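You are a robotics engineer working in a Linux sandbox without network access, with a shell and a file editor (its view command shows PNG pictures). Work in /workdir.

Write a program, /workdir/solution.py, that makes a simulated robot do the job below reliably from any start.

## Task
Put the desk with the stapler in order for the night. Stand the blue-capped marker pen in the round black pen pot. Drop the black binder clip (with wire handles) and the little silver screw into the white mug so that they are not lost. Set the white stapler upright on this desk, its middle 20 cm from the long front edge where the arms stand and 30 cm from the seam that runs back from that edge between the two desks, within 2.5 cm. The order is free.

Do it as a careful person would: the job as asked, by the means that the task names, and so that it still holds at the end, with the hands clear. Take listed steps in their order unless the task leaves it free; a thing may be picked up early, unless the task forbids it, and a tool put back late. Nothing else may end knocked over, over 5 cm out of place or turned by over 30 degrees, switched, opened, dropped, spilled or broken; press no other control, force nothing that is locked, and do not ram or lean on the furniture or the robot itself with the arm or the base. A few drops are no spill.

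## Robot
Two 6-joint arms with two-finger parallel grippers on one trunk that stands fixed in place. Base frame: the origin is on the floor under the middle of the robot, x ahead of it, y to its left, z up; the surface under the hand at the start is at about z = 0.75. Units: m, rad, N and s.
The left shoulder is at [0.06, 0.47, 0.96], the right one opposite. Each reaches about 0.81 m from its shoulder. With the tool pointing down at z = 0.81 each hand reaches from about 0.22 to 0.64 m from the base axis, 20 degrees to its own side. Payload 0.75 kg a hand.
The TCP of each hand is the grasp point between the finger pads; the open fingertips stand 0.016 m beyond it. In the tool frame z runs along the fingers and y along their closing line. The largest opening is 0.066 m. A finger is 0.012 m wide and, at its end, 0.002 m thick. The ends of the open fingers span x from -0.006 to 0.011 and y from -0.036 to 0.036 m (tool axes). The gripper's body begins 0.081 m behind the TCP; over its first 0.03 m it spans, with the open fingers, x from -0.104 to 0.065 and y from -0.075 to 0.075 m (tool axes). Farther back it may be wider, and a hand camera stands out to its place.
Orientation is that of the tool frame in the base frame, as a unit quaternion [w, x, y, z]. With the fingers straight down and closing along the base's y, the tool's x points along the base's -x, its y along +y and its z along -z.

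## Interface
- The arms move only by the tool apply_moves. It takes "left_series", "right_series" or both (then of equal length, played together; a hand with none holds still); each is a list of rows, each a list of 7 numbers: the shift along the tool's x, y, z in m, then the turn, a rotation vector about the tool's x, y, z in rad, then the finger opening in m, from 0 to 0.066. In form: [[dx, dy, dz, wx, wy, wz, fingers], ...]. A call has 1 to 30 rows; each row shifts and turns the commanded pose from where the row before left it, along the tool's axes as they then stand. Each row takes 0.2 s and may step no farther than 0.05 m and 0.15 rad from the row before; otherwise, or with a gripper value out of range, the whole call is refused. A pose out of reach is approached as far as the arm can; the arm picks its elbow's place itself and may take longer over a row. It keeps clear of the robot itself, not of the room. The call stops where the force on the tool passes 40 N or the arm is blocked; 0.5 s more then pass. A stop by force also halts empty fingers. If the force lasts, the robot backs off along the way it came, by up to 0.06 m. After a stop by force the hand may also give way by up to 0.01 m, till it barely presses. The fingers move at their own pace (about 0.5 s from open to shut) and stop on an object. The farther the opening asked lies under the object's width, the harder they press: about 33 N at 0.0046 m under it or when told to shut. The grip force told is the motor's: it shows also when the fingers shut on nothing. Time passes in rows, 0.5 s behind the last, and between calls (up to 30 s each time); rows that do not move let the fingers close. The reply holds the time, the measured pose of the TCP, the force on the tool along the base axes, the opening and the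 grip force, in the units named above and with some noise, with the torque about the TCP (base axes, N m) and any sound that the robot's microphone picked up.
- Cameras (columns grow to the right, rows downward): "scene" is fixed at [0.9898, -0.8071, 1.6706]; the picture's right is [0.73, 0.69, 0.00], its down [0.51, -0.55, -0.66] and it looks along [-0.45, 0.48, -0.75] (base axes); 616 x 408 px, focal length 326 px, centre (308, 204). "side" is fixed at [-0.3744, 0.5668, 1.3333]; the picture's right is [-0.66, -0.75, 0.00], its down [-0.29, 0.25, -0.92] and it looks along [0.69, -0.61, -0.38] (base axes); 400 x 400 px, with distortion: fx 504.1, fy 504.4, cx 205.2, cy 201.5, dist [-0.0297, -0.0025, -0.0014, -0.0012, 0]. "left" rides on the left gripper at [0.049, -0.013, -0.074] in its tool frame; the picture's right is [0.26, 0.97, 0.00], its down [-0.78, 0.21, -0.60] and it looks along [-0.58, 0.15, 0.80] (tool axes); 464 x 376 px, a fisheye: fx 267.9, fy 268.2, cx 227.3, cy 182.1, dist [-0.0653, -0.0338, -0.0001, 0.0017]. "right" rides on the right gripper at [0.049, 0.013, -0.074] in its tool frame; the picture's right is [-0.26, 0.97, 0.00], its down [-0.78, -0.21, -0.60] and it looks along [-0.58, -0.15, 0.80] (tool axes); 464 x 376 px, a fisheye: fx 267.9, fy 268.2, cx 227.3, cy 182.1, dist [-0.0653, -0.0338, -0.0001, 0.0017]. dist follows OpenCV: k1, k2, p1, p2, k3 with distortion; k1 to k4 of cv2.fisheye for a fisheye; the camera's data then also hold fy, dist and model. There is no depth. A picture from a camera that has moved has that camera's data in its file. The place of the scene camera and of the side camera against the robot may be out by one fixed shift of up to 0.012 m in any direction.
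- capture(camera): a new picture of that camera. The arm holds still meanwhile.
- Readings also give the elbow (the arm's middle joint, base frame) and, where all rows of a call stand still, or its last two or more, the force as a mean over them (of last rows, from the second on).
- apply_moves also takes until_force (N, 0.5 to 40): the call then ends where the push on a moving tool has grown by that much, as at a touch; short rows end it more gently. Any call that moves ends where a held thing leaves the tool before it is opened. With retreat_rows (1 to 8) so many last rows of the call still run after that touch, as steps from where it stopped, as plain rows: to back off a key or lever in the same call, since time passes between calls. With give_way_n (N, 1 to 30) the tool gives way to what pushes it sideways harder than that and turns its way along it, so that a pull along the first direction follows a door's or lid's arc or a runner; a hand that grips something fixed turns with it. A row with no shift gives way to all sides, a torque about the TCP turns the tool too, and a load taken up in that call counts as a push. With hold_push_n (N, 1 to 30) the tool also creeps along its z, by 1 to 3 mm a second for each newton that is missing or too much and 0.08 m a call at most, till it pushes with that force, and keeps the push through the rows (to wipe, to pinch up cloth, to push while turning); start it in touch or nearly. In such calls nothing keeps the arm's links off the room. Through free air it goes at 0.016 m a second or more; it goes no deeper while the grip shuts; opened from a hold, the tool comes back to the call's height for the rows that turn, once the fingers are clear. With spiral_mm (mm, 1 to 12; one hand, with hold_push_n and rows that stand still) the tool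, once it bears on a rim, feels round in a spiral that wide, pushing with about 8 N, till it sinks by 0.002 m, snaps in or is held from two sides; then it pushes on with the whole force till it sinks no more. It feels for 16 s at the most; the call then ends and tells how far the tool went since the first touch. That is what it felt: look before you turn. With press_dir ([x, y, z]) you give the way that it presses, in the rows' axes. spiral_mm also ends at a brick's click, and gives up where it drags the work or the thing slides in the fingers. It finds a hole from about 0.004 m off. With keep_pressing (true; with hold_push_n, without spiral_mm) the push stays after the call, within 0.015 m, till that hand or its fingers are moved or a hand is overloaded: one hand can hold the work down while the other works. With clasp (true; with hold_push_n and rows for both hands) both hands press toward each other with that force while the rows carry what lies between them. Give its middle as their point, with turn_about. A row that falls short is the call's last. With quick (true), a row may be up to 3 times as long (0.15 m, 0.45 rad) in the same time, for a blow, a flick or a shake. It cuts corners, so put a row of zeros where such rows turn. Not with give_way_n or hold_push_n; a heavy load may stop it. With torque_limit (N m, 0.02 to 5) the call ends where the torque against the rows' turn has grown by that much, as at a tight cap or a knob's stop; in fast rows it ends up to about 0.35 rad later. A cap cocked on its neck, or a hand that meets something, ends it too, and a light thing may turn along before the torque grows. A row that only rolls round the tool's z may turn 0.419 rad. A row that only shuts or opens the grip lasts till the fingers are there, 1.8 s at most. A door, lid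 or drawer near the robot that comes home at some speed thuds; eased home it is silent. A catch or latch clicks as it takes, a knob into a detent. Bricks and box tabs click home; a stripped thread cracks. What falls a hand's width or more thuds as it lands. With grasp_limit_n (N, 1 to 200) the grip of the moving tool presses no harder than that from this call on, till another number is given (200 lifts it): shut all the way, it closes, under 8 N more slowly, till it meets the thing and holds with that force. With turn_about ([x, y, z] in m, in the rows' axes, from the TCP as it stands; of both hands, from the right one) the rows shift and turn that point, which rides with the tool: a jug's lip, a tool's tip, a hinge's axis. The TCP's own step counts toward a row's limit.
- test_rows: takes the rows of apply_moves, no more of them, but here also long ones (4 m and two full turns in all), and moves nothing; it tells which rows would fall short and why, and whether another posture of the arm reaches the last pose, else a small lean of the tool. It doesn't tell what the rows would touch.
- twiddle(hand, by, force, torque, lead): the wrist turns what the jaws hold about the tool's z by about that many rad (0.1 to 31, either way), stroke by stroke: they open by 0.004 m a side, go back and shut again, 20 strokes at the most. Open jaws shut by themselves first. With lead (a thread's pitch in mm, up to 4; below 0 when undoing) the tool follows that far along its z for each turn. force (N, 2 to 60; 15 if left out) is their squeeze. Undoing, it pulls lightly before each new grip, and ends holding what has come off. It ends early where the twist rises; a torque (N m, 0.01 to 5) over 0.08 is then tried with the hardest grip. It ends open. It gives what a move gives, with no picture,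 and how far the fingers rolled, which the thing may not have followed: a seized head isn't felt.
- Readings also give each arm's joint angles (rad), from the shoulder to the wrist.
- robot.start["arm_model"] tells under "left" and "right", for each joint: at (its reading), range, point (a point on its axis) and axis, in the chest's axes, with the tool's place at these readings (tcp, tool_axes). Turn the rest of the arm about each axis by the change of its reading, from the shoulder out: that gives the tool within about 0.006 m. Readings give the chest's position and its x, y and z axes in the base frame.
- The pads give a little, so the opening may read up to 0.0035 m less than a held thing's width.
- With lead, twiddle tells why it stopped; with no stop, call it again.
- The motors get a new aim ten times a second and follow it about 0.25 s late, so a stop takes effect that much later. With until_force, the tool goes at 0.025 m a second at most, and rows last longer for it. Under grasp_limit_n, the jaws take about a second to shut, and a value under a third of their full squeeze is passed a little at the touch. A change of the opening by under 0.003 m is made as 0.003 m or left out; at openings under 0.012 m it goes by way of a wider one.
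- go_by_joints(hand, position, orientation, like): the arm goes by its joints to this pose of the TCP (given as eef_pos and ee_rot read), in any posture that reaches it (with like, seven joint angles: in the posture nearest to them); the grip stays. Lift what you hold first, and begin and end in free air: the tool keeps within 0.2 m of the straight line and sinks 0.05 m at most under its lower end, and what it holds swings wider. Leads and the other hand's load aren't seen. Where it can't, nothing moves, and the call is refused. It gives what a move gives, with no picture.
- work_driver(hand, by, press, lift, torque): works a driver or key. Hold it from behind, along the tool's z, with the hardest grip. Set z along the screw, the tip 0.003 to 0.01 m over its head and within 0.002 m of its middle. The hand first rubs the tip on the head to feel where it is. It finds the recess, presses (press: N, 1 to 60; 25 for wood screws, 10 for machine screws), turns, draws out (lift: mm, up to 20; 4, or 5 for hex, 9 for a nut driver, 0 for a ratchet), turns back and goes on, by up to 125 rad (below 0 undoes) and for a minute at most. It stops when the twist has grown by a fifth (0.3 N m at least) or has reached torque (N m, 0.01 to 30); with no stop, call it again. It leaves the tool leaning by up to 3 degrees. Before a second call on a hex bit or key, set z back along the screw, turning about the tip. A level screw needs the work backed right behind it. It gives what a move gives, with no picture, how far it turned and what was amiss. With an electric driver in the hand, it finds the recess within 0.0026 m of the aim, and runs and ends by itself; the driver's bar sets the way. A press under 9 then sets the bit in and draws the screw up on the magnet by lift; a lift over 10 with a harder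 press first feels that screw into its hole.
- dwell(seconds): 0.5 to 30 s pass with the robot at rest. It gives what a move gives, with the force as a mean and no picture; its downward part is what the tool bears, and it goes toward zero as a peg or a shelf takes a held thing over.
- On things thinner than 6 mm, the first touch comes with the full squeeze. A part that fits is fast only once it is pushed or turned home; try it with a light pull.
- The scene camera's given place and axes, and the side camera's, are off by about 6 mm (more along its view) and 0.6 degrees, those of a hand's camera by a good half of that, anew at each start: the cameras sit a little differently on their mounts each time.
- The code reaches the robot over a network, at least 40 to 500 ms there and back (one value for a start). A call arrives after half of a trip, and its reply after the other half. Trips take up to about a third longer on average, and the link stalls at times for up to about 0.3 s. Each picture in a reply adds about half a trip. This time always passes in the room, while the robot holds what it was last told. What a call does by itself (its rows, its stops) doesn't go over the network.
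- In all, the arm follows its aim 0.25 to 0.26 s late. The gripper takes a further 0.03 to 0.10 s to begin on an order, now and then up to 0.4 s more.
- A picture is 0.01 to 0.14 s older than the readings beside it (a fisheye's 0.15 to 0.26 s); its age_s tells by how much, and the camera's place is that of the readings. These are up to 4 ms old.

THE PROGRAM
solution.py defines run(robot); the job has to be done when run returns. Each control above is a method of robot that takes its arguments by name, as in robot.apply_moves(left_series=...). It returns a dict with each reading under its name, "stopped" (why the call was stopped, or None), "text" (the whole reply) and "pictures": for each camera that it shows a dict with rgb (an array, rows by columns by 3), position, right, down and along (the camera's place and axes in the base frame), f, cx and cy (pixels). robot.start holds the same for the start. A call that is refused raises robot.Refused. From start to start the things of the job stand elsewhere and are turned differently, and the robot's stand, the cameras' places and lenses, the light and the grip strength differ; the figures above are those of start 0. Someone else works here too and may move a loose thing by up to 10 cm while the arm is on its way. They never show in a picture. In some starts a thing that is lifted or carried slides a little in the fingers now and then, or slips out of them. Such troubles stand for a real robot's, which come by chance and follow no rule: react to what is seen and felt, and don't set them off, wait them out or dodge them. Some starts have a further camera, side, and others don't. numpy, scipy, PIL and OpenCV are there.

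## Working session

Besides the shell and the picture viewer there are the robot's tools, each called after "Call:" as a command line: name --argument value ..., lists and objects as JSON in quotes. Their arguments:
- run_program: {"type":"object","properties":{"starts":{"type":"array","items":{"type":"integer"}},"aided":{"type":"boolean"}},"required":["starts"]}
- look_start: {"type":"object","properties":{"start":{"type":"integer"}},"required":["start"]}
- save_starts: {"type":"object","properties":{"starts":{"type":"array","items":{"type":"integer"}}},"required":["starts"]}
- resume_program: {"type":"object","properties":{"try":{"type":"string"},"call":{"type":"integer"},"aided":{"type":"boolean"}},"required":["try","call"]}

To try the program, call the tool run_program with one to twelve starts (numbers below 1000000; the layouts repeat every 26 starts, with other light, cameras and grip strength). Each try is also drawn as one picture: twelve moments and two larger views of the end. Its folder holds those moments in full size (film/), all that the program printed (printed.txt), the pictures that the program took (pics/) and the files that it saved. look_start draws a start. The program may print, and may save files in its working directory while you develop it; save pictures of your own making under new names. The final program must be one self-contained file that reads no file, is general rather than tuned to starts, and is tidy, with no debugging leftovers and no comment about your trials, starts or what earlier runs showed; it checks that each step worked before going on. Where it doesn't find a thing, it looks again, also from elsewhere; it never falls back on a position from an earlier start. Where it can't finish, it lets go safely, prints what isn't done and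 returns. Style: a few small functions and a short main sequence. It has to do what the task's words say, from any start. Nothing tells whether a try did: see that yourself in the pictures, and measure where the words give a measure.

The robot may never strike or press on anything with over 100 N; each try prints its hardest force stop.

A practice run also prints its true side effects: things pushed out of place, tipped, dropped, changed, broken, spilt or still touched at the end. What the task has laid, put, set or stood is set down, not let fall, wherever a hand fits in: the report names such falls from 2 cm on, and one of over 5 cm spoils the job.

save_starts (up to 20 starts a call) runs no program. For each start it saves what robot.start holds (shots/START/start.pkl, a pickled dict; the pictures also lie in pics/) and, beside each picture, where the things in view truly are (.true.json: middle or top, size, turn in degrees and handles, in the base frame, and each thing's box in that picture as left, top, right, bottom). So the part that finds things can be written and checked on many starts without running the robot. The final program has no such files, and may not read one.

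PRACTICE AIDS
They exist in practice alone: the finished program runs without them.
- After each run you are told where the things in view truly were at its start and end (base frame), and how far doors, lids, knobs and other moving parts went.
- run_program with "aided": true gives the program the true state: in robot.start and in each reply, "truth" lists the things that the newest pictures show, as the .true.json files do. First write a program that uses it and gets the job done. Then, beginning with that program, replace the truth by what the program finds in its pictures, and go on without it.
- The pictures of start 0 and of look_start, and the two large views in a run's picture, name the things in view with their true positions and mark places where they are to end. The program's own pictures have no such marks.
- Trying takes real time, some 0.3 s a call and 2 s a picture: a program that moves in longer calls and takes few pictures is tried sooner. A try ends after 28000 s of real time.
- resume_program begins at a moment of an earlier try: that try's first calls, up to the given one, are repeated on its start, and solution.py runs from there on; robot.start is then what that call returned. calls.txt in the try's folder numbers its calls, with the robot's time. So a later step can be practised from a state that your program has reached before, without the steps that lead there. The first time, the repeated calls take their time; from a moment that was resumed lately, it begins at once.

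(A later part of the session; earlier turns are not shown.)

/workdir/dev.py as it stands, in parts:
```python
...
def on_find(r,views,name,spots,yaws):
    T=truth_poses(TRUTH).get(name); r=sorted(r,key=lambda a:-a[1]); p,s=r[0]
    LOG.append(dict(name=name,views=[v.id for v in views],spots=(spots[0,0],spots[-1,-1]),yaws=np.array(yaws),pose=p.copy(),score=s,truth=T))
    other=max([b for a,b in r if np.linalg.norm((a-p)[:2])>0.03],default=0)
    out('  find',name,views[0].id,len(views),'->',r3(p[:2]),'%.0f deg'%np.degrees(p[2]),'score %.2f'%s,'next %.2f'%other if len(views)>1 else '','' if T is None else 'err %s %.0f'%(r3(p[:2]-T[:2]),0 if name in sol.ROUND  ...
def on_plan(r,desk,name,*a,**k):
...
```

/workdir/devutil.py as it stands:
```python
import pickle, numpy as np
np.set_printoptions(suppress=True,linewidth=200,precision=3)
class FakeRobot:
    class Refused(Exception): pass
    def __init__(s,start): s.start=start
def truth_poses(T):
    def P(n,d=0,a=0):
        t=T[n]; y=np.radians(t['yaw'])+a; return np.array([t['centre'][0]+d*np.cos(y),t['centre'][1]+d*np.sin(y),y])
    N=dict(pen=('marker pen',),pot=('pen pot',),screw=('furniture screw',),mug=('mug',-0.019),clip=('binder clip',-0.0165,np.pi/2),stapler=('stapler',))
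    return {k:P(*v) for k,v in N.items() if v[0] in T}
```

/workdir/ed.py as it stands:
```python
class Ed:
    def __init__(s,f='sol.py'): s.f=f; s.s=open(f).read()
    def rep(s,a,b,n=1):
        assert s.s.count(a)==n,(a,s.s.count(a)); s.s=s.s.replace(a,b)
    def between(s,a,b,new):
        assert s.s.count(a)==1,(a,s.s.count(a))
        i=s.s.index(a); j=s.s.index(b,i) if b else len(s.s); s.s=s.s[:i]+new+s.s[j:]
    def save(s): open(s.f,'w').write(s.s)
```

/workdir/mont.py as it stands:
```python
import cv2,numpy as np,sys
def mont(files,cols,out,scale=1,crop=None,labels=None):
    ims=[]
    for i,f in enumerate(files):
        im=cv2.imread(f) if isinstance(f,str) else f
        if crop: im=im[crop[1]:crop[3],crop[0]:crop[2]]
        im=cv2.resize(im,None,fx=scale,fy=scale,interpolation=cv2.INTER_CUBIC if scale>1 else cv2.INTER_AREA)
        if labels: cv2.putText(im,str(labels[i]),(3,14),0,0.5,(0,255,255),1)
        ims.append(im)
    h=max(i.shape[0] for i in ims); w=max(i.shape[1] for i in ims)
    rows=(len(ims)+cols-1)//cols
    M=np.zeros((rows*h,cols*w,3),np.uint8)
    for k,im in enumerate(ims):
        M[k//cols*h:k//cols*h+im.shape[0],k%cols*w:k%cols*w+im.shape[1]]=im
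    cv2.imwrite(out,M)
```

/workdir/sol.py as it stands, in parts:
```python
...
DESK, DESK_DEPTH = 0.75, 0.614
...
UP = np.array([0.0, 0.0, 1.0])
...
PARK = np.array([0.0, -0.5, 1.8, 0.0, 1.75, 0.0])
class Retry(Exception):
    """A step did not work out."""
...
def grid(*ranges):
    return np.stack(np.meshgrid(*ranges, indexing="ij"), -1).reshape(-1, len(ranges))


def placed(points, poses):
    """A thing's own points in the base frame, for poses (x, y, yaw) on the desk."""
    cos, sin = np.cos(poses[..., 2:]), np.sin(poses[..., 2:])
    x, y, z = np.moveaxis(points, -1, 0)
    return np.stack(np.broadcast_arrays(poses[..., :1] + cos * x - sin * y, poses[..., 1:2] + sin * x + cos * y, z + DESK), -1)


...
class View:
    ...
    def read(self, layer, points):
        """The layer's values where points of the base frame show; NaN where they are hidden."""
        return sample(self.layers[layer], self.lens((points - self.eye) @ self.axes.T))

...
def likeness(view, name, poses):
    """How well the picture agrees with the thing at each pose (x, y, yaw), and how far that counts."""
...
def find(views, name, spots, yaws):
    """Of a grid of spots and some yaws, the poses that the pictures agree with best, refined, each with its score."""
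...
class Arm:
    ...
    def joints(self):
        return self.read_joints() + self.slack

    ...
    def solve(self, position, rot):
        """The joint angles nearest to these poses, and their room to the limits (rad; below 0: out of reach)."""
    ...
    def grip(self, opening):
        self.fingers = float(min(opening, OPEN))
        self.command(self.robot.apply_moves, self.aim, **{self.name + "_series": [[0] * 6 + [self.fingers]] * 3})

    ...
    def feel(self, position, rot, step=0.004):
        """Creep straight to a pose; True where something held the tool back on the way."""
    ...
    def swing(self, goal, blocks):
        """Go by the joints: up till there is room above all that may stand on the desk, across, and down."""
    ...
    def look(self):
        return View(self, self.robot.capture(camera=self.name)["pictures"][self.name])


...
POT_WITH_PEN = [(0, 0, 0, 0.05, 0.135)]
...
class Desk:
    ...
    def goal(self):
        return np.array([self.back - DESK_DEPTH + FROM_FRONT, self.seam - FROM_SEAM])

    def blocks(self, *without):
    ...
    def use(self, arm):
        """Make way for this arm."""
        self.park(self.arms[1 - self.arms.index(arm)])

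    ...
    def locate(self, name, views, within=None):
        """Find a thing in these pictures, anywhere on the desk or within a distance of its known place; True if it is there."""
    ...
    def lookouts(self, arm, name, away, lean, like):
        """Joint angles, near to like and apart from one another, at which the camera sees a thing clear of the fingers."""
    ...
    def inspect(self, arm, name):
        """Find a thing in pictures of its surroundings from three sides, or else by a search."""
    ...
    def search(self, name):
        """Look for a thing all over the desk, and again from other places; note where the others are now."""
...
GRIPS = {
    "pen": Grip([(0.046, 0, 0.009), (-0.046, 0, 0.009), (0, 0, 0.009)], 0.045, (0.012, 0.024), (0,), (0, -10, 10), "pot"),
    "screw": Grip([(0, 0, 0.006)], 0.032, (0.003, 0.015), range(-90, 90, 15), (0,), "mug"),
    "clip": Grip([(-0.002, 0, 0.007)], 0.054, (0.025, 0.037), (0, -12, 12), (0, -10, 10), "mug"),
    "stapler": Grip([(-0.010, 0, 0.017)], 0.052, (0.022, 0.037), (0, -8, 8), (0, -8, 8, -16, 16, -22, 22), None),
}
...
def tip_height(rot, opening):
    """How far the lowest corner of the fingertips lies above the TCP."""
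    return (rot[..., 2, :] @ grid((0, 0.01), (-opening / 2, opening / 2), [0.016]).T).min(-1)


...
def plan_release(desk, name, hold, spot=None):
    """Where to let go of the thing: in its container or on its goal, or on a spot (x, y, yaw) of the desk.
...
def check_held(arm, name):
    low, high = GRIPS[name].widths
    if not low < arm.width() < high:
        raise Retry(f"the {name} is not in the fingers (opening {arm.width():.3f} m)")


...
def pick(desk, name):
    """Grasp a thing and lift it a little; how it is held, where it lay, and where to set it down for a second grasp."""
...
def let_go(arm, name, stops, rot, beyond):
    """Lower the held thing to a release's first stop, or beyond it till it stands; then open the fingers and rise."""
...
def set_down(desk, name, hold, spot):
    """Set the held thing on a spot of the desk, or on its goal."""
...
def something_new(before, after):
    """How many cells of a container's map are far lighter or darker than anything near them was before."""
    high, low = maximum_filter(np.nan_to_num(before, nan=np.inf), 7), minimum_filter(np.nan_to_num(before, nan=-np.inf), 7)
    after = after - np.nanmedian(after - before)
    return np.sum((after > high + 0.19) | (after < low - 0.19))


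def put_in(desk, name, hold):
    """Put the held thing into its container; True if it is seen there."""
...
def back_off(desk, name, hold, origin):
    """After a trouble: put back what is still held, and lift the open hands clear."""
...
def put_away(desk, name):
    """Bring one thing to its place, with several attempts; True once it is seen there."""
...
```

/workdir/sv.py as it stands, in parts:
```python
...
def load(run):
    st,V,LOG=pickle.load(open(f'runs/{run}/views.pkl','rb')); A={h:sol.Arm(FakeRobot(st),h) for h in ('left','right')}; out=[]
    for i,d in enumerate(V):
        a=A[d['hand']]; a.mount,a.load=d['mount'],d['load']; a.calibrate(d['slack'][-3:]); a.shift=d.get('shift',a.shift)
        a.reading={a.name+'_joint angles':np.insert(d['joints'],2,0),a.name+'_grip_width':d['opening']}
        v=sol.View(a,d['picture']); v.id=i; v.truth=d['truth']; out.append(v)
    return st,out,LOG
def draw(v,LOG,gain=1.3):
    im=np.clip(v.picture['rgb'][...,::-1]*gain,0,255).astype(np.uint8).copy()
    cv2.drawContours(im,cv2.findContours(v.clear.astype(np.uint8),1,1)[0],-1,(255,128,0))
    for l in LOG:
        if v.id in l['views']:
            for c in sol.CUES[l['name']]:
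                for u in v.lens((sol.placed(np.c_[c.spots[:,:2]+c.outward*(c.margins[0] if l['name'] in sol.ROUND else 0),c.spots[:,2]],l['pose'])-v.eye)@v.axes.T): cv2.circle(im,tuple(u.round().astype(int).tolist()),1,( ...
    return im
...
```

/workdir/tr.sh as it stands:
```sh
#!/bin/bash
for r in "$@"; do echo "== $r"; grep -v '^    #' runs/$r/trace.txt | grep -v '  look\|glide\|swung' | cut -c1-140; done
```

View /workdir/v/a.png

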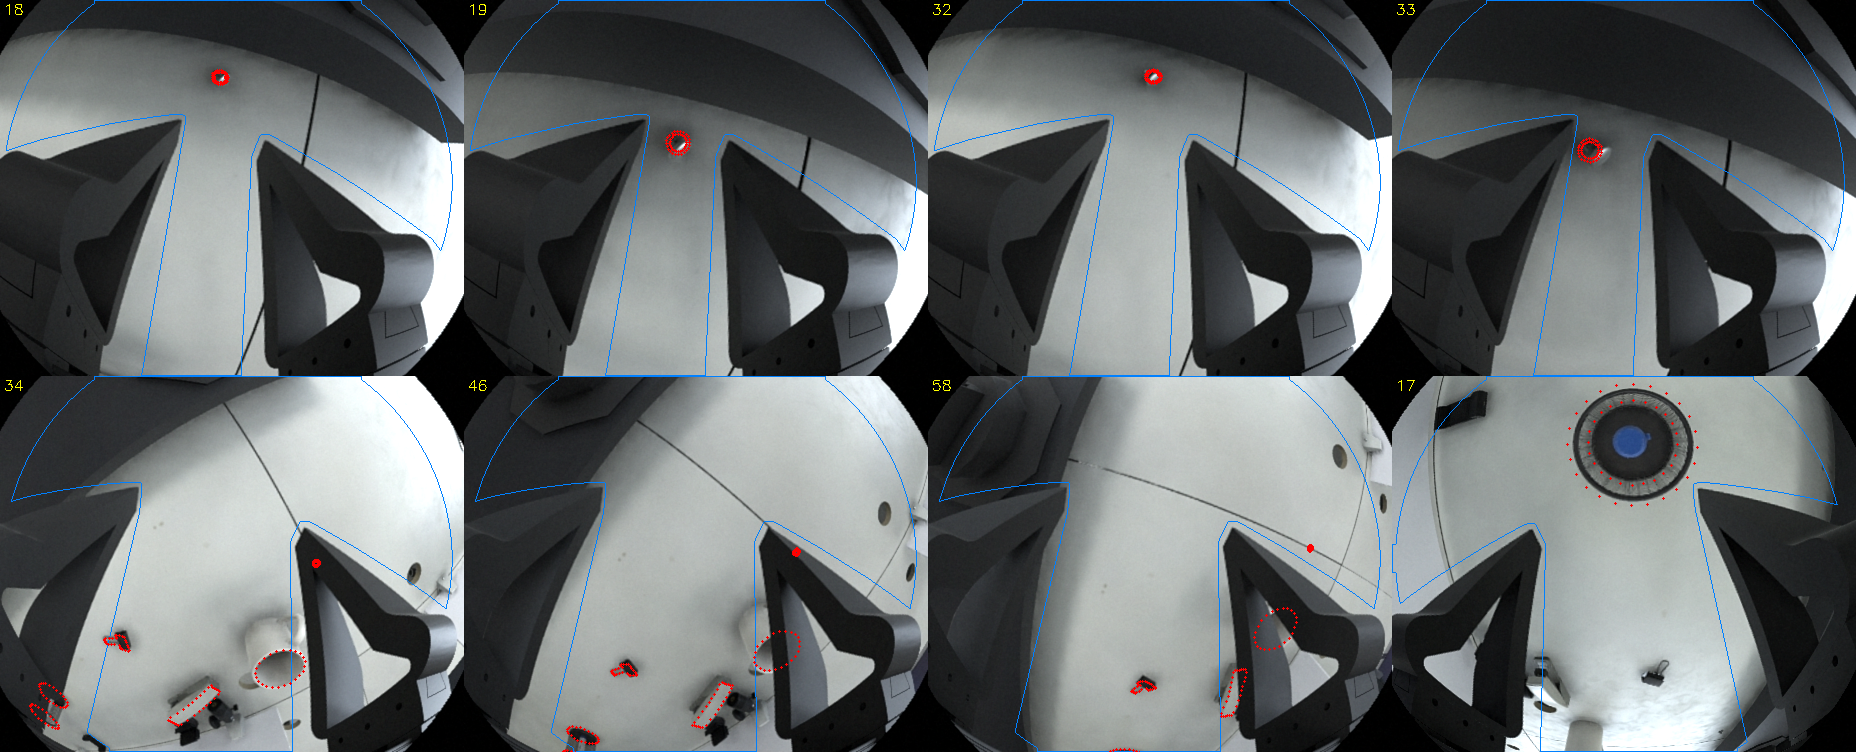

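```bash
cd /workdir && cp sol.py sol_v4.py && cat > e1.py <<'E'
from ed import Ed
e=Ed()
e.rep('''    def feel(self, position, rot, step=0.004):
        """Creep straight to a pose; True where something held the tool back on the way."""''','''    def feel(self, position, rot, step=0.003):
        """Creep straight down to a pose; True where something bore the tool up or held it back on the way."""''')
e.rep('''            pushed_back = way @ self.reading[self.name + "_force"] < -4
            if missing @ way > (0.005 if pushed_back else 0.013):
''','''            push = self.reading[self.name + "_force"][2]
            if push > 12 or missing @ way > (0.005 if push > 6 else 0.013):
''')
e.rep('''    sunk = (DESK + 0.001 - positions[:, 2] - tip_height(rots, grip.opening)).clip(0)
    positions += rots[..., 2] * (sunk / rots[:, 2, 2])[:, None]
''','''    positions[:, 2] = np.maximum(positions[:, 2], DESK + 0.001 - tip_height(rots, grip.opening))
''')
e.rep('''        if len(self.load):
            bodies.append((self.load[:, None, :3] + self.load[:, None, 3:] * 1.7 * np.r_[np.eye(3), -np.eye(3)]).reshape(-1, 3))
''','''        if len(self.load):
            bulk = self.load[self.load[:, 3] == self.load[:, 3].max()]
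            bodies.append((bulk[:, None, :3] + bulk[:, None, 3:] * 1.3 * np.r_[np.eye(3), -np.eye(3)]).reshape(-1, 3))
''')
e.rep('''    raise Retry(f"no way to take the {name}")''','''    desk.misses.append((name, pose))
    raise Retry(f"no way to take the {name}")''')
e.between('def look_into(desk, arm, home, like):','def something_new','''def watch(desk, arm, home, like):
    """A picture of a container from above. One that is no longer where it was is sought first."""
    for _ in range(3):
        desk.use(arm)
        arm.swing(next(desk.lookouts(arm, home, 0.28, 0, like)), desk.blocks())
        view, known = arm.look(), desk.at[home]
        if not desk.locate(home, [view], 0.027):
            desk.inspect(arm, home)
        elif np.linalg.norm((desk.at[home] - known)[:2]) < 0.02:
            return view
    raise Retry(f"the {home} is never where it was seen")


def look_into(desk, home):
    """A small map of what shows in a container from above."""
    height, radius = {"mug": (0.01, 0.04), "pot": (0.09, 0.036)}[home]
    points = np.insert(grid(*[np.linspace(-radius, radius, 81)] * 2), 2, height, 1)
    view = watch(desk, desk.arms[int(desk.at[home][1] < 0.05)], home, PARK)
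    grey = view.read("grey", placed(points, desk.at[home] * [1, 1, 0]))
    return np.where(np.hypot(*points.T[:2]) < radius, grey, np.nan).reshape(81, 81)


''')
e.between('def put_in(desk, name, hold):','def back_off','''def put_in(desk, name, hold):
    """Put the held thing into its container."""
    arm, home = hold.arm, GRIPS[name].home
    release = plan_release(desk, name, hold)
    watch(desk, arm, home, arm.solve(release.stops[1], release.rot)[0] if release else arm.joints())
    check_held(arm, name)
    release = plan_release(desk, name, hold)
    if not release:
        raise Retry(f"this hand cannot reach the {home}")
    arm.swing(arm.solve(release.stops[1], release.rot)[0], desk.blocks())
    let_go(arm, name, release.stops, release.rot, 0.02 if home == "pot" else 0)
    if home == "pot":
        desk.solids[home] = POT_WITH_PEN


''')
e.rep('''    check_held(arm, name)
    arm.feel(stops[0] - beyond * UP, rot)
''','''    check_held(arm, name)
    arm.look()
    arm.feel(stops[0] - beyond * UP, rot, 0.004)
    arm.look()
''')
e.between('def put_away(desk, name):','def run(robot)','''def put_away(desk, name):
    """Bring one thing to its place, with several attempts; True once it is seen there."""
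    home, before = GRIPS[name].home, None
    for _ in range(8):
        hold = origin = None
        try:
            if home:
                contents = look_into(desk, home)
                if before is not None and something_new(before, contents) > 10:
                    return True
                before = None
            if name not in desk.at:
                desk.search(name)
            if not home:
                desk.inspect(desk.arms[0], name)
                if np.linalg.norm(desk.at[name][:2] - desk.goal()) < 0.012:
                    return True
            hold, origin, spot = pick(desk, name)
            if spot is not None or not home:
                set_down(desk, name, hold, spot)
            else:
                before = contents
                put_in(desk, name, hold)
        except Retry as trouble:
            print(trouble)
            back_off(desk, name, hold, origin)
            if isinstance(trouble, Lost):
                break
    return False


''')
e.rep('''    for _ in range(3):
        desk.use(arm)
        arm.swing(next(desk.lookouts(arm, home''','''    for _ in range(3):
        desk.use(arm)
        arm.swing(next(desk.lookouts(arm, home''')
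e.rep('''    height, radius = {"mug": (0.01, 0.04), "pot": (0.09, 0.036)}[home]
''','''    if home not in desk.at:
        desk.search(home)
    height, radius = {"mug": (0.01, 0.04), "pot": (0.09, 0.036)}[home]
''')
e.save()
E
python e1.py && cat > t32.py <<'E'
# container location in views taken with a load
import sys,numpy as np,sol,sv
from devutil import *
for run in sys.argv[1:]:
    st,V,LOG=sv.load(run)
    for l in LOG:
        if l['name'] in('mug','pot') and len(l['views'])==1 and len(V[l['views'][0]].load):
            v=V[l['views'][0]]; T=l['truth']
            spots=np.stack(np.meshgrid(*map(np.arange,T[:2]-0.027,T[:2]+0.028,[0.003]*2),indexing='ij'),-1)
            p,s=max(sol.find([v],l['name'],spots,np.zeros(1)),key=lambda a:a[1])
            print(run,v.id,l['name'],'w%.0f'%(v.opening*1e3),'old %.2f new %.2f'%(l['score'],s),((p-T)[:2]*1e3).round(),'shown %.2f'%sol.likeness(v,l['name'],p[None])[1][0])
E
python t32.py 013_start{0,2,4,5,6,7}
```

```text
013_start0 44 pot w17 old 0.83 new 0.84 [-0. -4.] shown 1.00
013_start0 48 mug w11 old 0.89 new 0.89 [1. 1.] shown 1.00
013_start0 52 mug w31 old 0.07 new 0.85 [ 2. -2.] shown 0.75
013_start0 56 mug w31 old 0.04 new 0.85 [ 1. -1.] shown 0.75
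013_start0 60 mug w31 old 0.04 new 0.85 [ 0. -1.] shown 0.75
013_start0 78 mug w31 old 0.10 new 0.80 [-1.  2.] shown 0.75
013_start0 94 mug w31 old 0.15 new 0.81 [-0. -1.] shown 0.92
013_start2 30 pot w16 old 0.79 new 0.79 [ 2. -6.] shown 0.92
013_start2 34 mug w11 old 0.89 new 0.89 [4. 0.] shown 1.00
013_start2 38 mug w31 old 0.88 new 0.89 [-2. -0.] shown 1.00
013_start4 16 pot w19 old 0.63 new 0.63 [ 6. -1.] shown 0.75
013_start4 62 mug w10 old 0.88 new 0.85 [-5.  1.] shown 1.00
013_start4 66 mug w32 old 0.17 new 0.82 [-5.  4.] shown 0.75
013_start4 70 mug w32 old 0.61 new 0.85 [-2. -1.] shown 0.83
013_start5 16 pot w19 old 0.78 new 0.80 [-3. -1.] shown 0.92
013_start5 20 mug w11 old 0.88 new 0.88 [ 3. -7.] shown 1.00
013_start5 24 mug w31 old 0.87 new 0.89 [ 3. -7.] shown 1.00
013_start6 16 pot w19 old 0.81 new 0.82 [-1.  2.] shown 1.00
013_start6 72 mug w31 old 0.88 new 0.89 [0. 4.] shown 1.00
013_start7 16 pot w19 old 0.51 new 0.51 [ 0. 10.] shown 0.75
013_start7 120 mug w31 old 0.87 new 0.89 [ 2. -5.] shown 1.00
```

Call:
run_program --starts '[6,3,7,8]' --aided true

```text
start 6: the program ran to its end; ended at 468 s after 317 calls; force stops 0; side effects: none; picture: runs/014_start6/film.png
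truly, at the start (base frame, m): marker pen middle [0.276, -0.1, 0.759], turned -10.0 degrees; pen pot middle [0.446, -0.231, 0.799], turned -78.0 degrees; furniture screw middle [0.196, 0.377, 0.756], turned -132.0 degrees; mug middle [0.442, 0.328, 0.797], turned 119.0 degrees; binder clip middle [0.395, 0.094, 0.758], turned 155.0 degrees; stapler middle [0.572, 0.135, 0.763], turned -81.0 degrees; front right desk top [0.39, -0.15, 0.75], turned -90.0 degrees; stapler arm middle [0.572, 0.134, 0.792], turned to 0.0 degrees (shut 0.0, open 7.0); phone stand cradle middle [0.658, 0.062, 0.787], turned to 0.0 degrees (shut 0.0, open 50.0); phone stand middle [0.654, 0.059, 0.76], turned -81.0 degrees; camera ball head middle [0.644, 0.161, 0.767], turned -90.0 degrees
truly, at the end (base frame, m): marker pen middle [0.45, -0.233, 0.822], turned -8.0 degrees; pen pot middle [0.446, -0.231, 0.799], turned -78.0 degrees; furniture screw middle [0.456, 0.301, 0.763], turned 18.0 degrees; mug middle [0.442, 0.329, 0.797], turned 119.0 degrees; binder clip middle [0.452, 0.308, 0.773], turned -157.0 degrees; stapler middle [0.295, 0.151, 0.763], turned -150.0 degrees; front right desk top [0.39, -0.15, 0.75], turned -90.0 degrees
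truly, parts that move: stapler arm turns from 0 (shut) to 7 (open) degrees: 0 at the start, 0 to 0 on the way, 0 at the end; phone stand cradle turns from 0 (shut) to 50 (open) degrees: 0 at the start, 0 to 0 on the way, 0 at the end; ball head thumb screw turns from 0 (shut) to 180 (open) degrees: 0 at the start, 0 to 0 on the way, 0 at the end; ball head camera plate turns from 0 (shut) to 120 (open) degrees: -0 at the start, -0 to -0 on the way, -0 at the end; clamp jaw slides from 0 (shut) to 32 (open) mm: -0 at the start, -0 to -0 on the way, -0 at the end; staple magazine turns from 0 (shut) to 6 (open) degrees: -0 at the start, -0 to -0 on the way, -0 at the end

start 3: the program ran to its end; ended at 431 s after 322 calls; force stops 0; side effects: none; picture: runs/014_start3/film.png
truly, at the start (base frame, m): marker pen middle [0.362, 0.058, 0.759], turned 169.0 degrees; pen pot middle [0.447, -0.107, 0.799], turned 172.0 degrees; furniture screw middle [0.32, 0.268, 0.756], turned 13.0 degrees; mug middle [0.403, 0.406, 0.797], turned -76.0 degrees; binder clip middle [0.489, 0.039, 0.758], turned -130.0 degrees; stapler middle [0.621, 0.207, 0.763], turned -81.0 degrees; front right desk top [0.44, -0.1, 0.75], turned -90.0 degrees; stapler arm middle [0.621, 0.206, 0.792], turned to 0.0 degrees (shut 0.0, open 7.0); staple magazine middle [0.62, 0.209, 0.771], turned to -0.0 degrees (shut 0.0, open 6.0)
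truly, at the end (base frame, m): marker pen middle [0.455, -0.114, 0.822], turned -152.0 degrees; pen pot middle [0.447, -0.107, 0.799], turned 172.0 degrees; mug middle [0.403, 0.406, 0.797], turned -76.0 degrees; binder clip middle [0.401, 0.418, 0.765], turned -74.0 degrees; stapler middle [0.344, 0.202, 0.763], turned -151.0 degrees; front right desk top [0.44, -0.1, 0.75], turned -90.0 degrees; stapler arm middle [0.343, 0.201, 0.792], turned to 0.0 degrees (shut 0.0, open 7.0)
truly, parts that move: stapler arm turns from 0 (shut) to 7 (open) degrees: 0 at the start, 0 to 0 on the way, 0 at the end; staple magazine turns from 0 (shut) to 6 (open) degrees: -0 at the start, -0 to -0 on the way, -0 at the end; ball head thumb screw turns from 0 (shut) to 180 (open) degrees: 0 at the start, 0 to 0 on the way, 0 at the end; phone stand cradle turns from 0 (shut) to 50 (open) degrees: 0 at the start, 0 to 0 on the way, 0 at the end; ball head camera plate turns from 0 (shut) to 120 (open) degrees: -0 at the start, -0 to -0 on the way, -0 at the end; clamp jaw slides from 0 (shut) to 32 (open) mm: -0 at the start, -0 to -0 on the way, -0 at the end

start 7: the program ran to its end; ended at 451 s after 320 calls; force stops 0; side effects: none; picture: runs/014_start7/film.png
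truly, at the start (base frame, m): marker pen middle [0.34, -0.039, 0.759], turned -101.0 degrees; pen pot middle [0.607, -0.022, 0.799], turned 107.0 degrees; furniture screw middle [0.237, 0.395, 0.756], turned 32.0 degrees; mug middle [0.378, 0.379, 0.797], turned 11.0 degrees; binder clip middle [0.463, 0.176, 0.758], turned -157.0 degrees; stapler middle [0.617, 0.193, 0.763], turned -81.0 degrees; front right desk top [0.44, -0.1, 0.75], turned -90.0 degrees; stapler arm middle [0.617, 0.192, 0.792], turned to 0.0 degrees (shut 0.0, open 7.0); staple magazine middle [0.616, 0.195, 0.771], turned to -0.0 degrees (shut 0.0, open 6.0)
truly, at the end (base frame, m): marker pen middle [0.61, -0.017, 0.822], turned 91.0 degrees; pen pot middle [0.607, -0.022, 0.799], turned 107.0 degrees; mug middle [0.378, 0.379, 0.797], turned 11.0 degrees; binder clip middle [0.366, 0.375, 0.768], turned -134.0 degrees; stapler middle [0.353, 0.2, 0.763], turned -150.0 degrees; front right desk top [0.44, -0.1, 0.75], turned -90.0 degrees; stapler arm middle [0.352, 0.199, 0.792], turned to 0.0 degrees (shut 0.0, open 7.0)
truly, parts that move: stapler arm turns from 0 (shut) to 7 (open) degrees: 0 at the start, 0 to 0 on the way, 0 at the end; staple magazine turns from 0 (shut) to 6 (open) degrees: -0 at the start, -0 to -0 on the way, -0 at the end; ball head thumb screw turns from 0 (shut) to 180 (open) degrees: 0 at the start, 0 to 0 on the way, 0 at the end; phone stand cradle turns from 0 (shut) to 50 (open) degrees: 0 at the start, 0 to 0 on the way, 0 at the end; ball head camera plate turns from 0 (shut) to 120 (open) degrees: -0 at the start, -0 to -0 on the way, -0 at the end; clamp jaw slides from 0 (shut) to 32 (open) mm: -0 at the start, -0 to -0 on the way, -0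 at the end

start 8: the program ran to its end; ended at 540 s after 440 calls; force stops 0; side effects: none; picture: runs/014_start8/film.png
truly, at the start (base frame, m): marker pen middle [0.354, -0.006, 0.759], turned -15.0 degrees; pen pot middle [0.48, -0.154, 0.799], turned 59.0 degrees; furniture screw middle [0.279, 0.17, 0.756], turned -12.0 degrees; mug middle [0.395, 0.284, 0.797], turned -84.0 degrees; binder clip middle [0.557, 0.075, 0.758], turned -161.0 degrees; stapler middle [0.636, 0.126, 0.763], turned -80.0 degrees; front right desk top [0.44, -0.15, 0.75], turned -90.0 degrees; stapler arm middle [0.636, 0.124, 0.792], turned to 0.0 degrees (shut 0.0, open 7.0); staple magazine middle [0.636, 0.127, 0.771], turned to -0.0 degrees (shut 0.0, open 6.0)
truly, at the end (base frame, m): marker pen middle [0.478, -0.152, 0.822], turned 130.0 degrees; pen pot middle [0.48, -0.154, 0.799], turned 59.0 degrees; mug middle [0.395, 0.284, 0.797], turned -84.0 degrees; binder clip middle [0.394, 0.298, 0.765], turned 160.0 degrees; stapler middle [0.352, 0.152, 0.763], turned 164.0 degrees; front right desk top [0.44, -0.15, 0.75], turned -90.0 degrees
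truly, parts that move: stapler arm turns from 0 (shut) to 7 (open) degrees: 0 at the start, 0 to 0 on the way, 0 at the end; staple magazine turns from 0 (shut) to 6 (open) degrees: -0 at the start, -0 to -0 on the way, -0 at the end; ball head thumb screw turns from 0 (shut) to 180 (open) degrees: 0 at the start, 0 to 0 on the way, 0 at the end; phone stand cradle turns from 0 (shut) to 50 (open) degrees: 0 at the start, 0 to 0 on the way, 0 at the end; ball head camera plate turns from 0 (shut) to 120 (open) degrees: -0 at the start, -0 to 1.9 on the way, 0 at the end; clamp jaw slides from 0 (shut) to 32 (open) mm: -0 at the start, -0 to -0 on the way, -0 at the end
the pen is not where it was
the fingers came down on something
```

```bash
cd /workdir && ./tr.sh 014_start8 | grep -v 'find .* 12 ' ; ./tr.sh 014_start{3,6,7} | grep '==\|new\|PICKED\|RETRY\|end\|PLAN'; cat > t33.py <<'E'
import sys,numpy as np,sol,sv
from devutil import *
from mont import mont
ims=[];lab=[]
for run in sys.argv[1:]:
    st,V,LOG=sv.load(run); used={i for l in LOG for i in l['views']}
    for v in V:
        if len(v.load) and v.id not in used:
            P=truth_poses({t['name']:t for t in v.truth}); 
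            name=min([n for n in('mug','pot') if n in P],key=lambda n:np.linalg.norm(P[n][:2]-v.eye[:2]),default=None)
            if name is None or np.linalg.norm(P[name][:2]-v.eye[:2])>0.15 or v.load[:,3].max()>0.02: continue
            T=P[name]
            spots=np.stack(np.meshgrid(*map(np.arange,T[:2]-0.027,T[:2]+0.028,[0.003]*2),indexing='ij'),-1)
            p,s=max(sol.find([v],name,spots,np.zeros(1)),key=lambda a:a[1])
            print(run,v.id,name,'w%.0f'%(v.opening*1e3),'score %.2f'%s,((p-T)[:2]*1e3).round(),'shown %.2f'%sol.likeness(v,name,p[None])[1][0])
            ims.append(sv.draw(v,[dict(views=[v.id],name=name,pose=T)])[::1,::1]); lab.append(f'{run[-1]}:{v.id}')
mont([i[::1] for i in ims[:12]],4,'v/a.png',labels=lab[:12])
E
python t33.py 014_start{3,6,7,8}
```

```text
== 014_start8
slack (2,23,6) mount (491,-111,-735)
slack (-37,19,-13) mount (475,106,-752)
seam (450)
seam (760)
handle -85 -84.0
seam (450)
seam (764)
  find pot 14 1 -> (479,-149) 0 deg score 0.83  err (-1,5) 0
PLAN pen right cost 0.16 point (-46,0,9) tilt -16 roll 0 (313,8,769) None
  find pen 15 1 -> (355,1) 345 deg score 0.73  err (1,7) -0
  feel False off (1,-1,-2) herr (-0)
  find pen 16 1 -> (322,26) 325 deg score 0.14  err (-94,40) -20
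RETRY in pick the pen is not where it was
BACKED OFF
  find pot 17 1 -> (480,-153) 0 deg score 0.82  err (-0,1) 0
handle -85 -84.0
PLAN pen right cost 0.53 point (-46,0,9) tilt -32 roll 0 (370,1,770) None
  find pen 30 1 -> (416,-9) 345 deg score 0.59  err (-0,5) -0
  feel False off (-0,0,-2) herr (-0)
  find pen 31 1 -> (415,-9) 345 deg score 0.50  err (-1,5) 0
  feel True off (2,2,17) herr (-0)
PICKED pen w 15.7
  find pot 32 1 -> (479,-150) 0 deg score 0.83  err (-1,4) 0
  feel True off (2,0,23) herr (-2)
PUT_IN pen None
  find pot 35 1 -> (480,-151) 0 deg score 0.84  err (0,3) 0
  new 554
PUT_AWAY pen True
  find mug 36 1 -> (390,299) 0 deg score 0.88  err (-3,-4) 0
PLAN screw left cost 0.07 point (0,0,6) tilt 0 roll 0 (279,162,767) None
  find screw 37 1 -> (276,168) 0 deg score 0.63  err (-3,-2) 0
  feel False off (-1,0,-0) herr (-0)
  find screw 38 1 -> (274,169) 0 deg score 0.55  err (-5,-1) 0
  feel True off (1,-2,14) herr (-0)
PICKED screw w 10.6
  find mug 39 1 -> (391,302) 0 deg score 0.88  err (-2,-1) 0
  feel False off (0,0,1) herr (2)
PUT_IN screw None
  find mug 42 1 -> (390,300) 0 deg score 0.88  err (-3,-3) 0
  new 59
PUT_AWAY screw True
  find mug 43 1 -> (391,299) 0 deg score 0.88  err (-2,-4) 0
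PLAN clip left cost 0.38 point (-2,0,7) tilt 24 roll 0 (544,99,766) None
  find clip 44 1 -> (553,82) 289 deg score 0.86  err (2,-8) 0
  feel False off (1,0,-1) herr (2)
  find clip 45 1 -> (553,82) 289 deg score 0.86  err (1,-8) -0
  feel True off (1,-2,17) herr (2)
PICKED clip w 31.0
  find mug 46 1 -> (391,299) 0 deg score 0.86  err (-2,-4) 0
  feel False off (1,0,-1) herr (1)
PUT_IN clip None
  find mug 49 1 -> (391,300) 0 deg score 0.89  err (-2,-3) 0
  new 1534
PUT_AWAY clip True
  find stapler 50 3 -> (636,124) 281 deg score 0.85 next 0.34 err (0,-2) 1
PLAN stapler left cost 2.70 point (-10,0,17) tilt -40 roll 0 (634,135,776) None
  find stapler 53 1 -> (626,124) 267 deg score 0.37  err (-10,-2) -13
  feel False off (-0,-1,-2) herr (1)
  feel True off (0,-2,32) herr (1)
RETRY in pick the fingers came down on something
BACKED OFF
handle -85 -84.0
  find stapler 66 3 -> (634,122) 279 deg score 0.78 next 0.30 err (-2,-4) -1
PLAN stapler left cost 2.69 point (-10,0,17) tilt 32 roll -0 (630,140,771) None
  find stapler 69 1 -> (637,119) 280 deg score 0.85  err (1,-7) 0
  feel False off (-0,-1,-0) herr (1)
  feel True off (0,-1,17) herr (1)
PICKED stapler w 31.0
  feel True off (2,-1,18) herr (-0)
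SET_DOWN stapler None
  find stapler 72 3 -> (348,151) 164 deg score 0.50 next 0.26 err (-4,-1) 0
PUT_AWAY stapler True
end calls 440 clock 540.2 real 790
== 014_start3
PLAN pen left cost 0.43 point (46,0,9) tilt -24 roll 0 (318,66,770) None
PICKED pen w 18.9
  new 580
PLAN screw left cost 0.06 point (0,0,6) tilt 0 roll 0 (323,263,767) None
PICKED screw w 11.3
  new 165
PLAN clip left cost 0.18 point (-2,0,7) tilt -16 roll 0 (479,48,769) None
PICKED clip w 30.8
  new 1701
PLAN stapler left cost 1.43 point (-10,0,17) tilt -24 roll 0 (618,219,776) None
PICKED stapler w 31.1
end calls 322 clock 430.8 real 598
== 014_start6
PLAN pen right cost 0.51 point (46,0,9) tilt -32 roll 0 (323,-105,770) None
PICKED pen w 19.2
  new 590
PLAN screw left cost 2.64 point (0,0,6) tilt 40 roll 0 (206,380,763) None
PICKED screw w 9.8
  new 146
PLAN clip left cost 0.08 point (-2,0,7) tilt 0 roll 0 (402,103,767) None
PICKED clip w 31.0
  new 1572
PLAN stapler left cost 1.26 point (-10,0,17) tilt 24 roll 0 (568,155,772) None
PICKED stapler w 31.0
end calls 317 clock 467.9 real 638
== 014_start7
PLAN pen right cost 0.24 point (46,0,9) tilt -16 roll -0 (331,-82,769) None
PICKED pen w 18.9
  new 997
PLAN screw left cost 0.90 point (0,0,6) tilt -16 roll -0 (234,387,769) None
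PICKED screw w 4.6
  new 222
PLAN clip left cost 0.07 point (-2,0,7) tilt 0 roll 0 (459,183,767) None
PICKED clip w 30.8
  new 1172
PLAN stapler left cost 0.81 point (-10,0,17) tilt 24 roll 0 (613,205,772) None
PICKED stapler w 30.8
end calls 320 clock 451.0 real 623
014_start3 18 pot w19 score 0.00 [-27. -27.] shown 0.00
014_start3 19 pot w19 score 0.00 [-27. -27.] shown 0.00
014_start3 25 mug w11 score 0.88 [-2. -1.] shown 0.83
014_start3 26 mug w11 score 0.70 [-2. -2.] shown 0.25
014_start3 32 mug w31 score 0.84 [-3. -1.] shown 0.58
014_start3 33 mug w31 score 0.60 [-16.  -8.] shown 0.50
014_start6 18 pot w19 score 0.00 [-27. -27.] shown 0.00
014_start6 19 pot w19 score 0.00 [-27. -27.] shown 0.00
014_start6 25 mug w10 score 0.82 [-1.  3.] shown 0.50
014_start6 26 mug w10 score 0.62 [-4.  2.] shown 0.17
014_start6 32 mug w31 score 0.79 [0. 4.] shown 0.42
014_start6 33 mug w31 score 0.48 [-1. 19.] shown 0.58
014_start7 18 pot w19 score 0.00 [-12. -21.] shown 0.08
014_start7 19 pot w19 score 0.00 [-27. -27.] shown 0.00
014_start7 25 mug w5 score 0.86 [ 3. -4.] shown 1.00
014_start7 26 mug w5 score 0.75 [ 3. -4.] shown 0.33
014_start7 32 mug w31 score 0.79 [-1. -2.] shown 0.42
014_start7 33 mug w31 score 0.58 [-11.   6.] shown 0.50
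014_start8 33 pot w16 score 0.00 [-27. -27.] shown 0.00
014_start8 34 pot w16 score 0.00 [-27. -27.] shown 0.00
014_start8 40 mug w11 score 0.87 [-1. -3.] shown 0.83
014_start8 41 mug w11 score 0.75 [-4. -3.] shown 0.33
014_start8 47 mug w31 score 0.78 [ 0. -6.] shown 0.50
014_start8 48 mug w31 score 0.81 [ 1. -5.] shown 0.50
```

View /workdir/v/a.png

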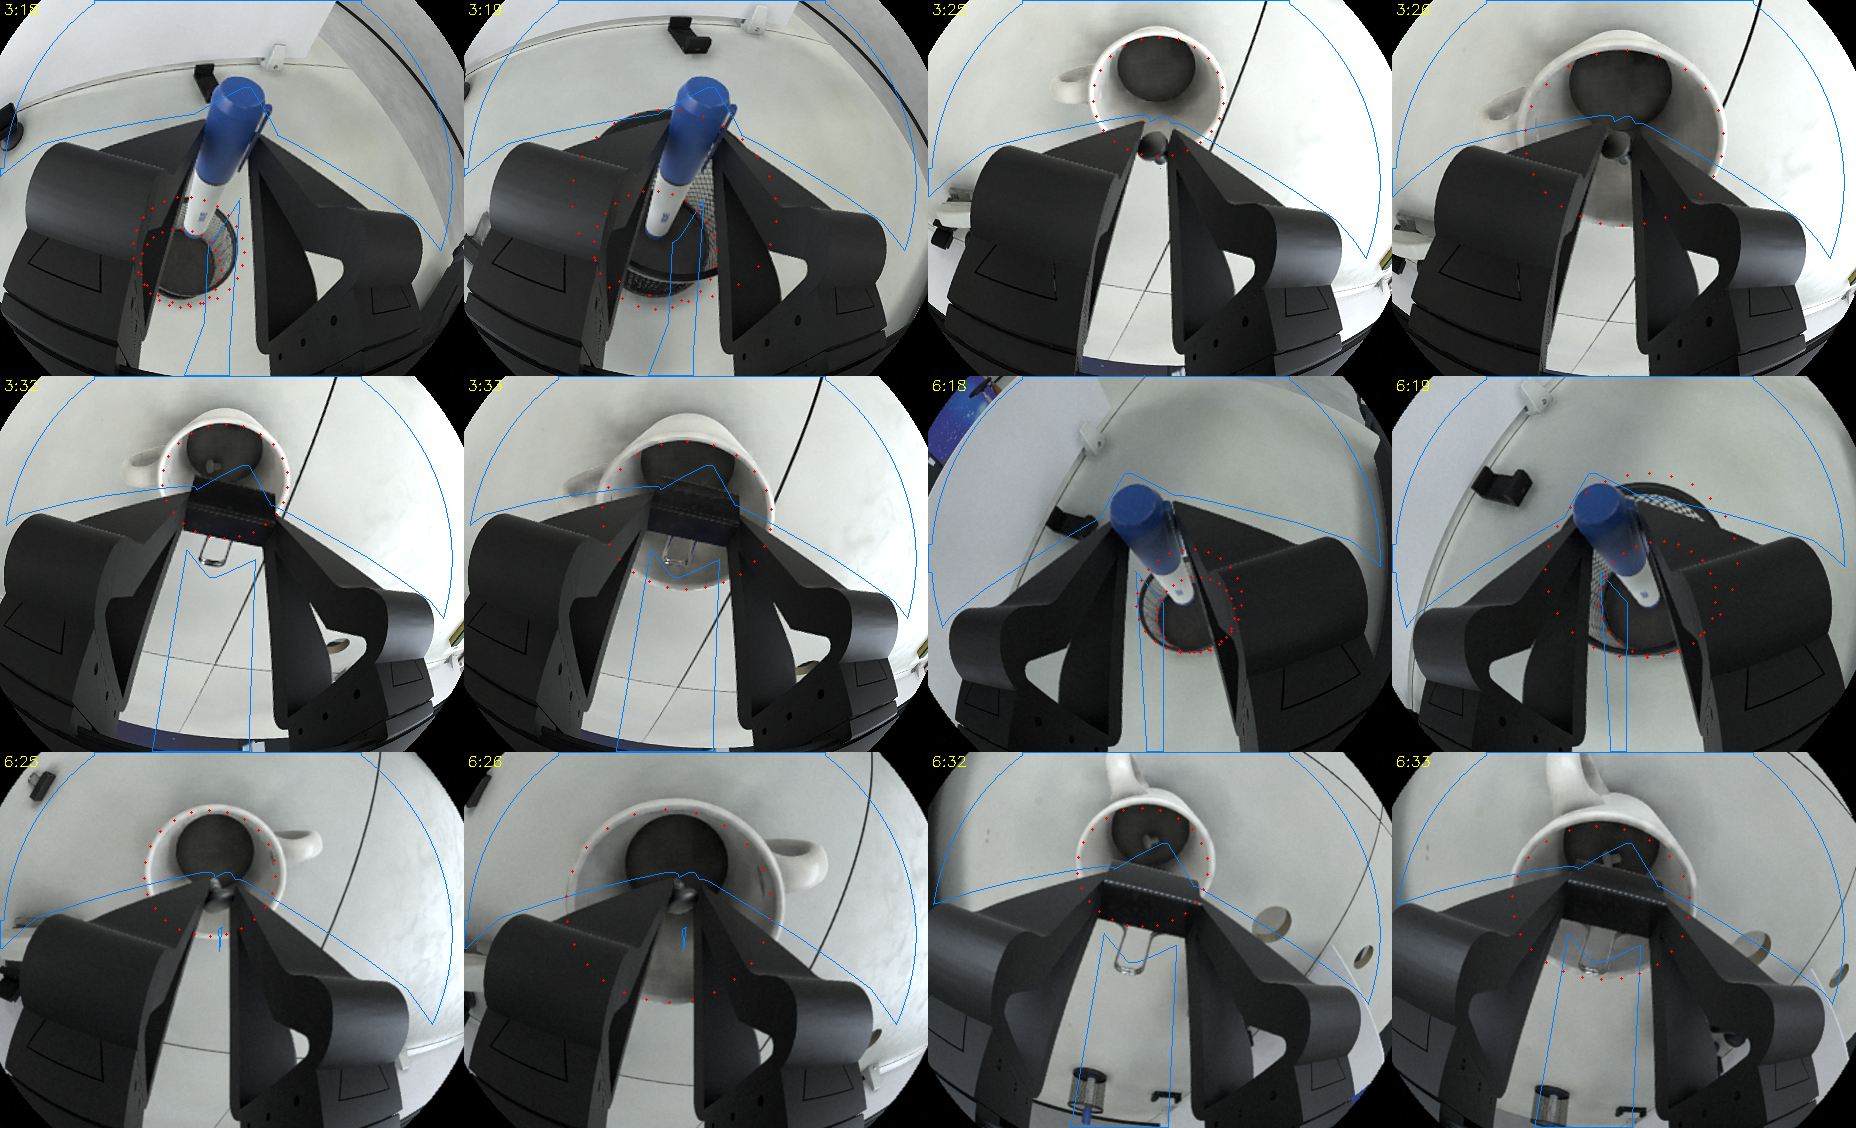

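```bash
cd /workdir && grep -H 'find stapler [0-9]* 1 ' runs/01[0-4]*/trace.txt | cut -c6-110; python sv.py 014_start8 50 51 52 53 69 70 72 73
```

```text
010_start1/trace.txt:  find stapler 29 1 -> (615,96) 278 deg score 0.46  err (-2,4) -1
010_start1/trace.txt:  find stapler 45 1 -> (616,97) 281 deg score 0.46  err (-1,5) 2
010_start9/trace.txt:  find stapler 29 1 -> (666,101) 278 deg score 0.89  err (-6,-9) -1
010_start9/trace.txt:  find stapler 45 1 -> (669,102) 286 deg score 0.16  err (-3,-8) 7
013_start2/trace.txt:  find stapler 43 1 -> (668,184) 280 deg score 0.89  err (1,-9) 1
013_start5/trace.txt:  find stapler 29 1 -> (618,90) 281 deg score 0.86  err (-2,-8) 2
013_start6/trace.txt:  find stapler 77 1 -> (571,140) 277 deg score 0.42  err (-1,5) -2
014_start3/trace.txt:  find stapler 38 1 -> (622,209) 280 deg score 0.41  err (1,2) 1
014_start6/trace.txt:  find stapler 38 1 -> (574,138) 280 deg score 0.88  err (2,3) 1
014_start7/trace.txt:  find stapler 38 1 -> (619,184) 280 deg score 0.88  err (2,-9) 1
014_start8/trace.txt:  find stapler 53 1 -> (626,124) 267 deg score 0.37  err (-10,-2) -13
014_start8/trace.txt:  find stapler 69 1 -> (637,119) 280 deg score 0.85  err (1,-7) 0
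```

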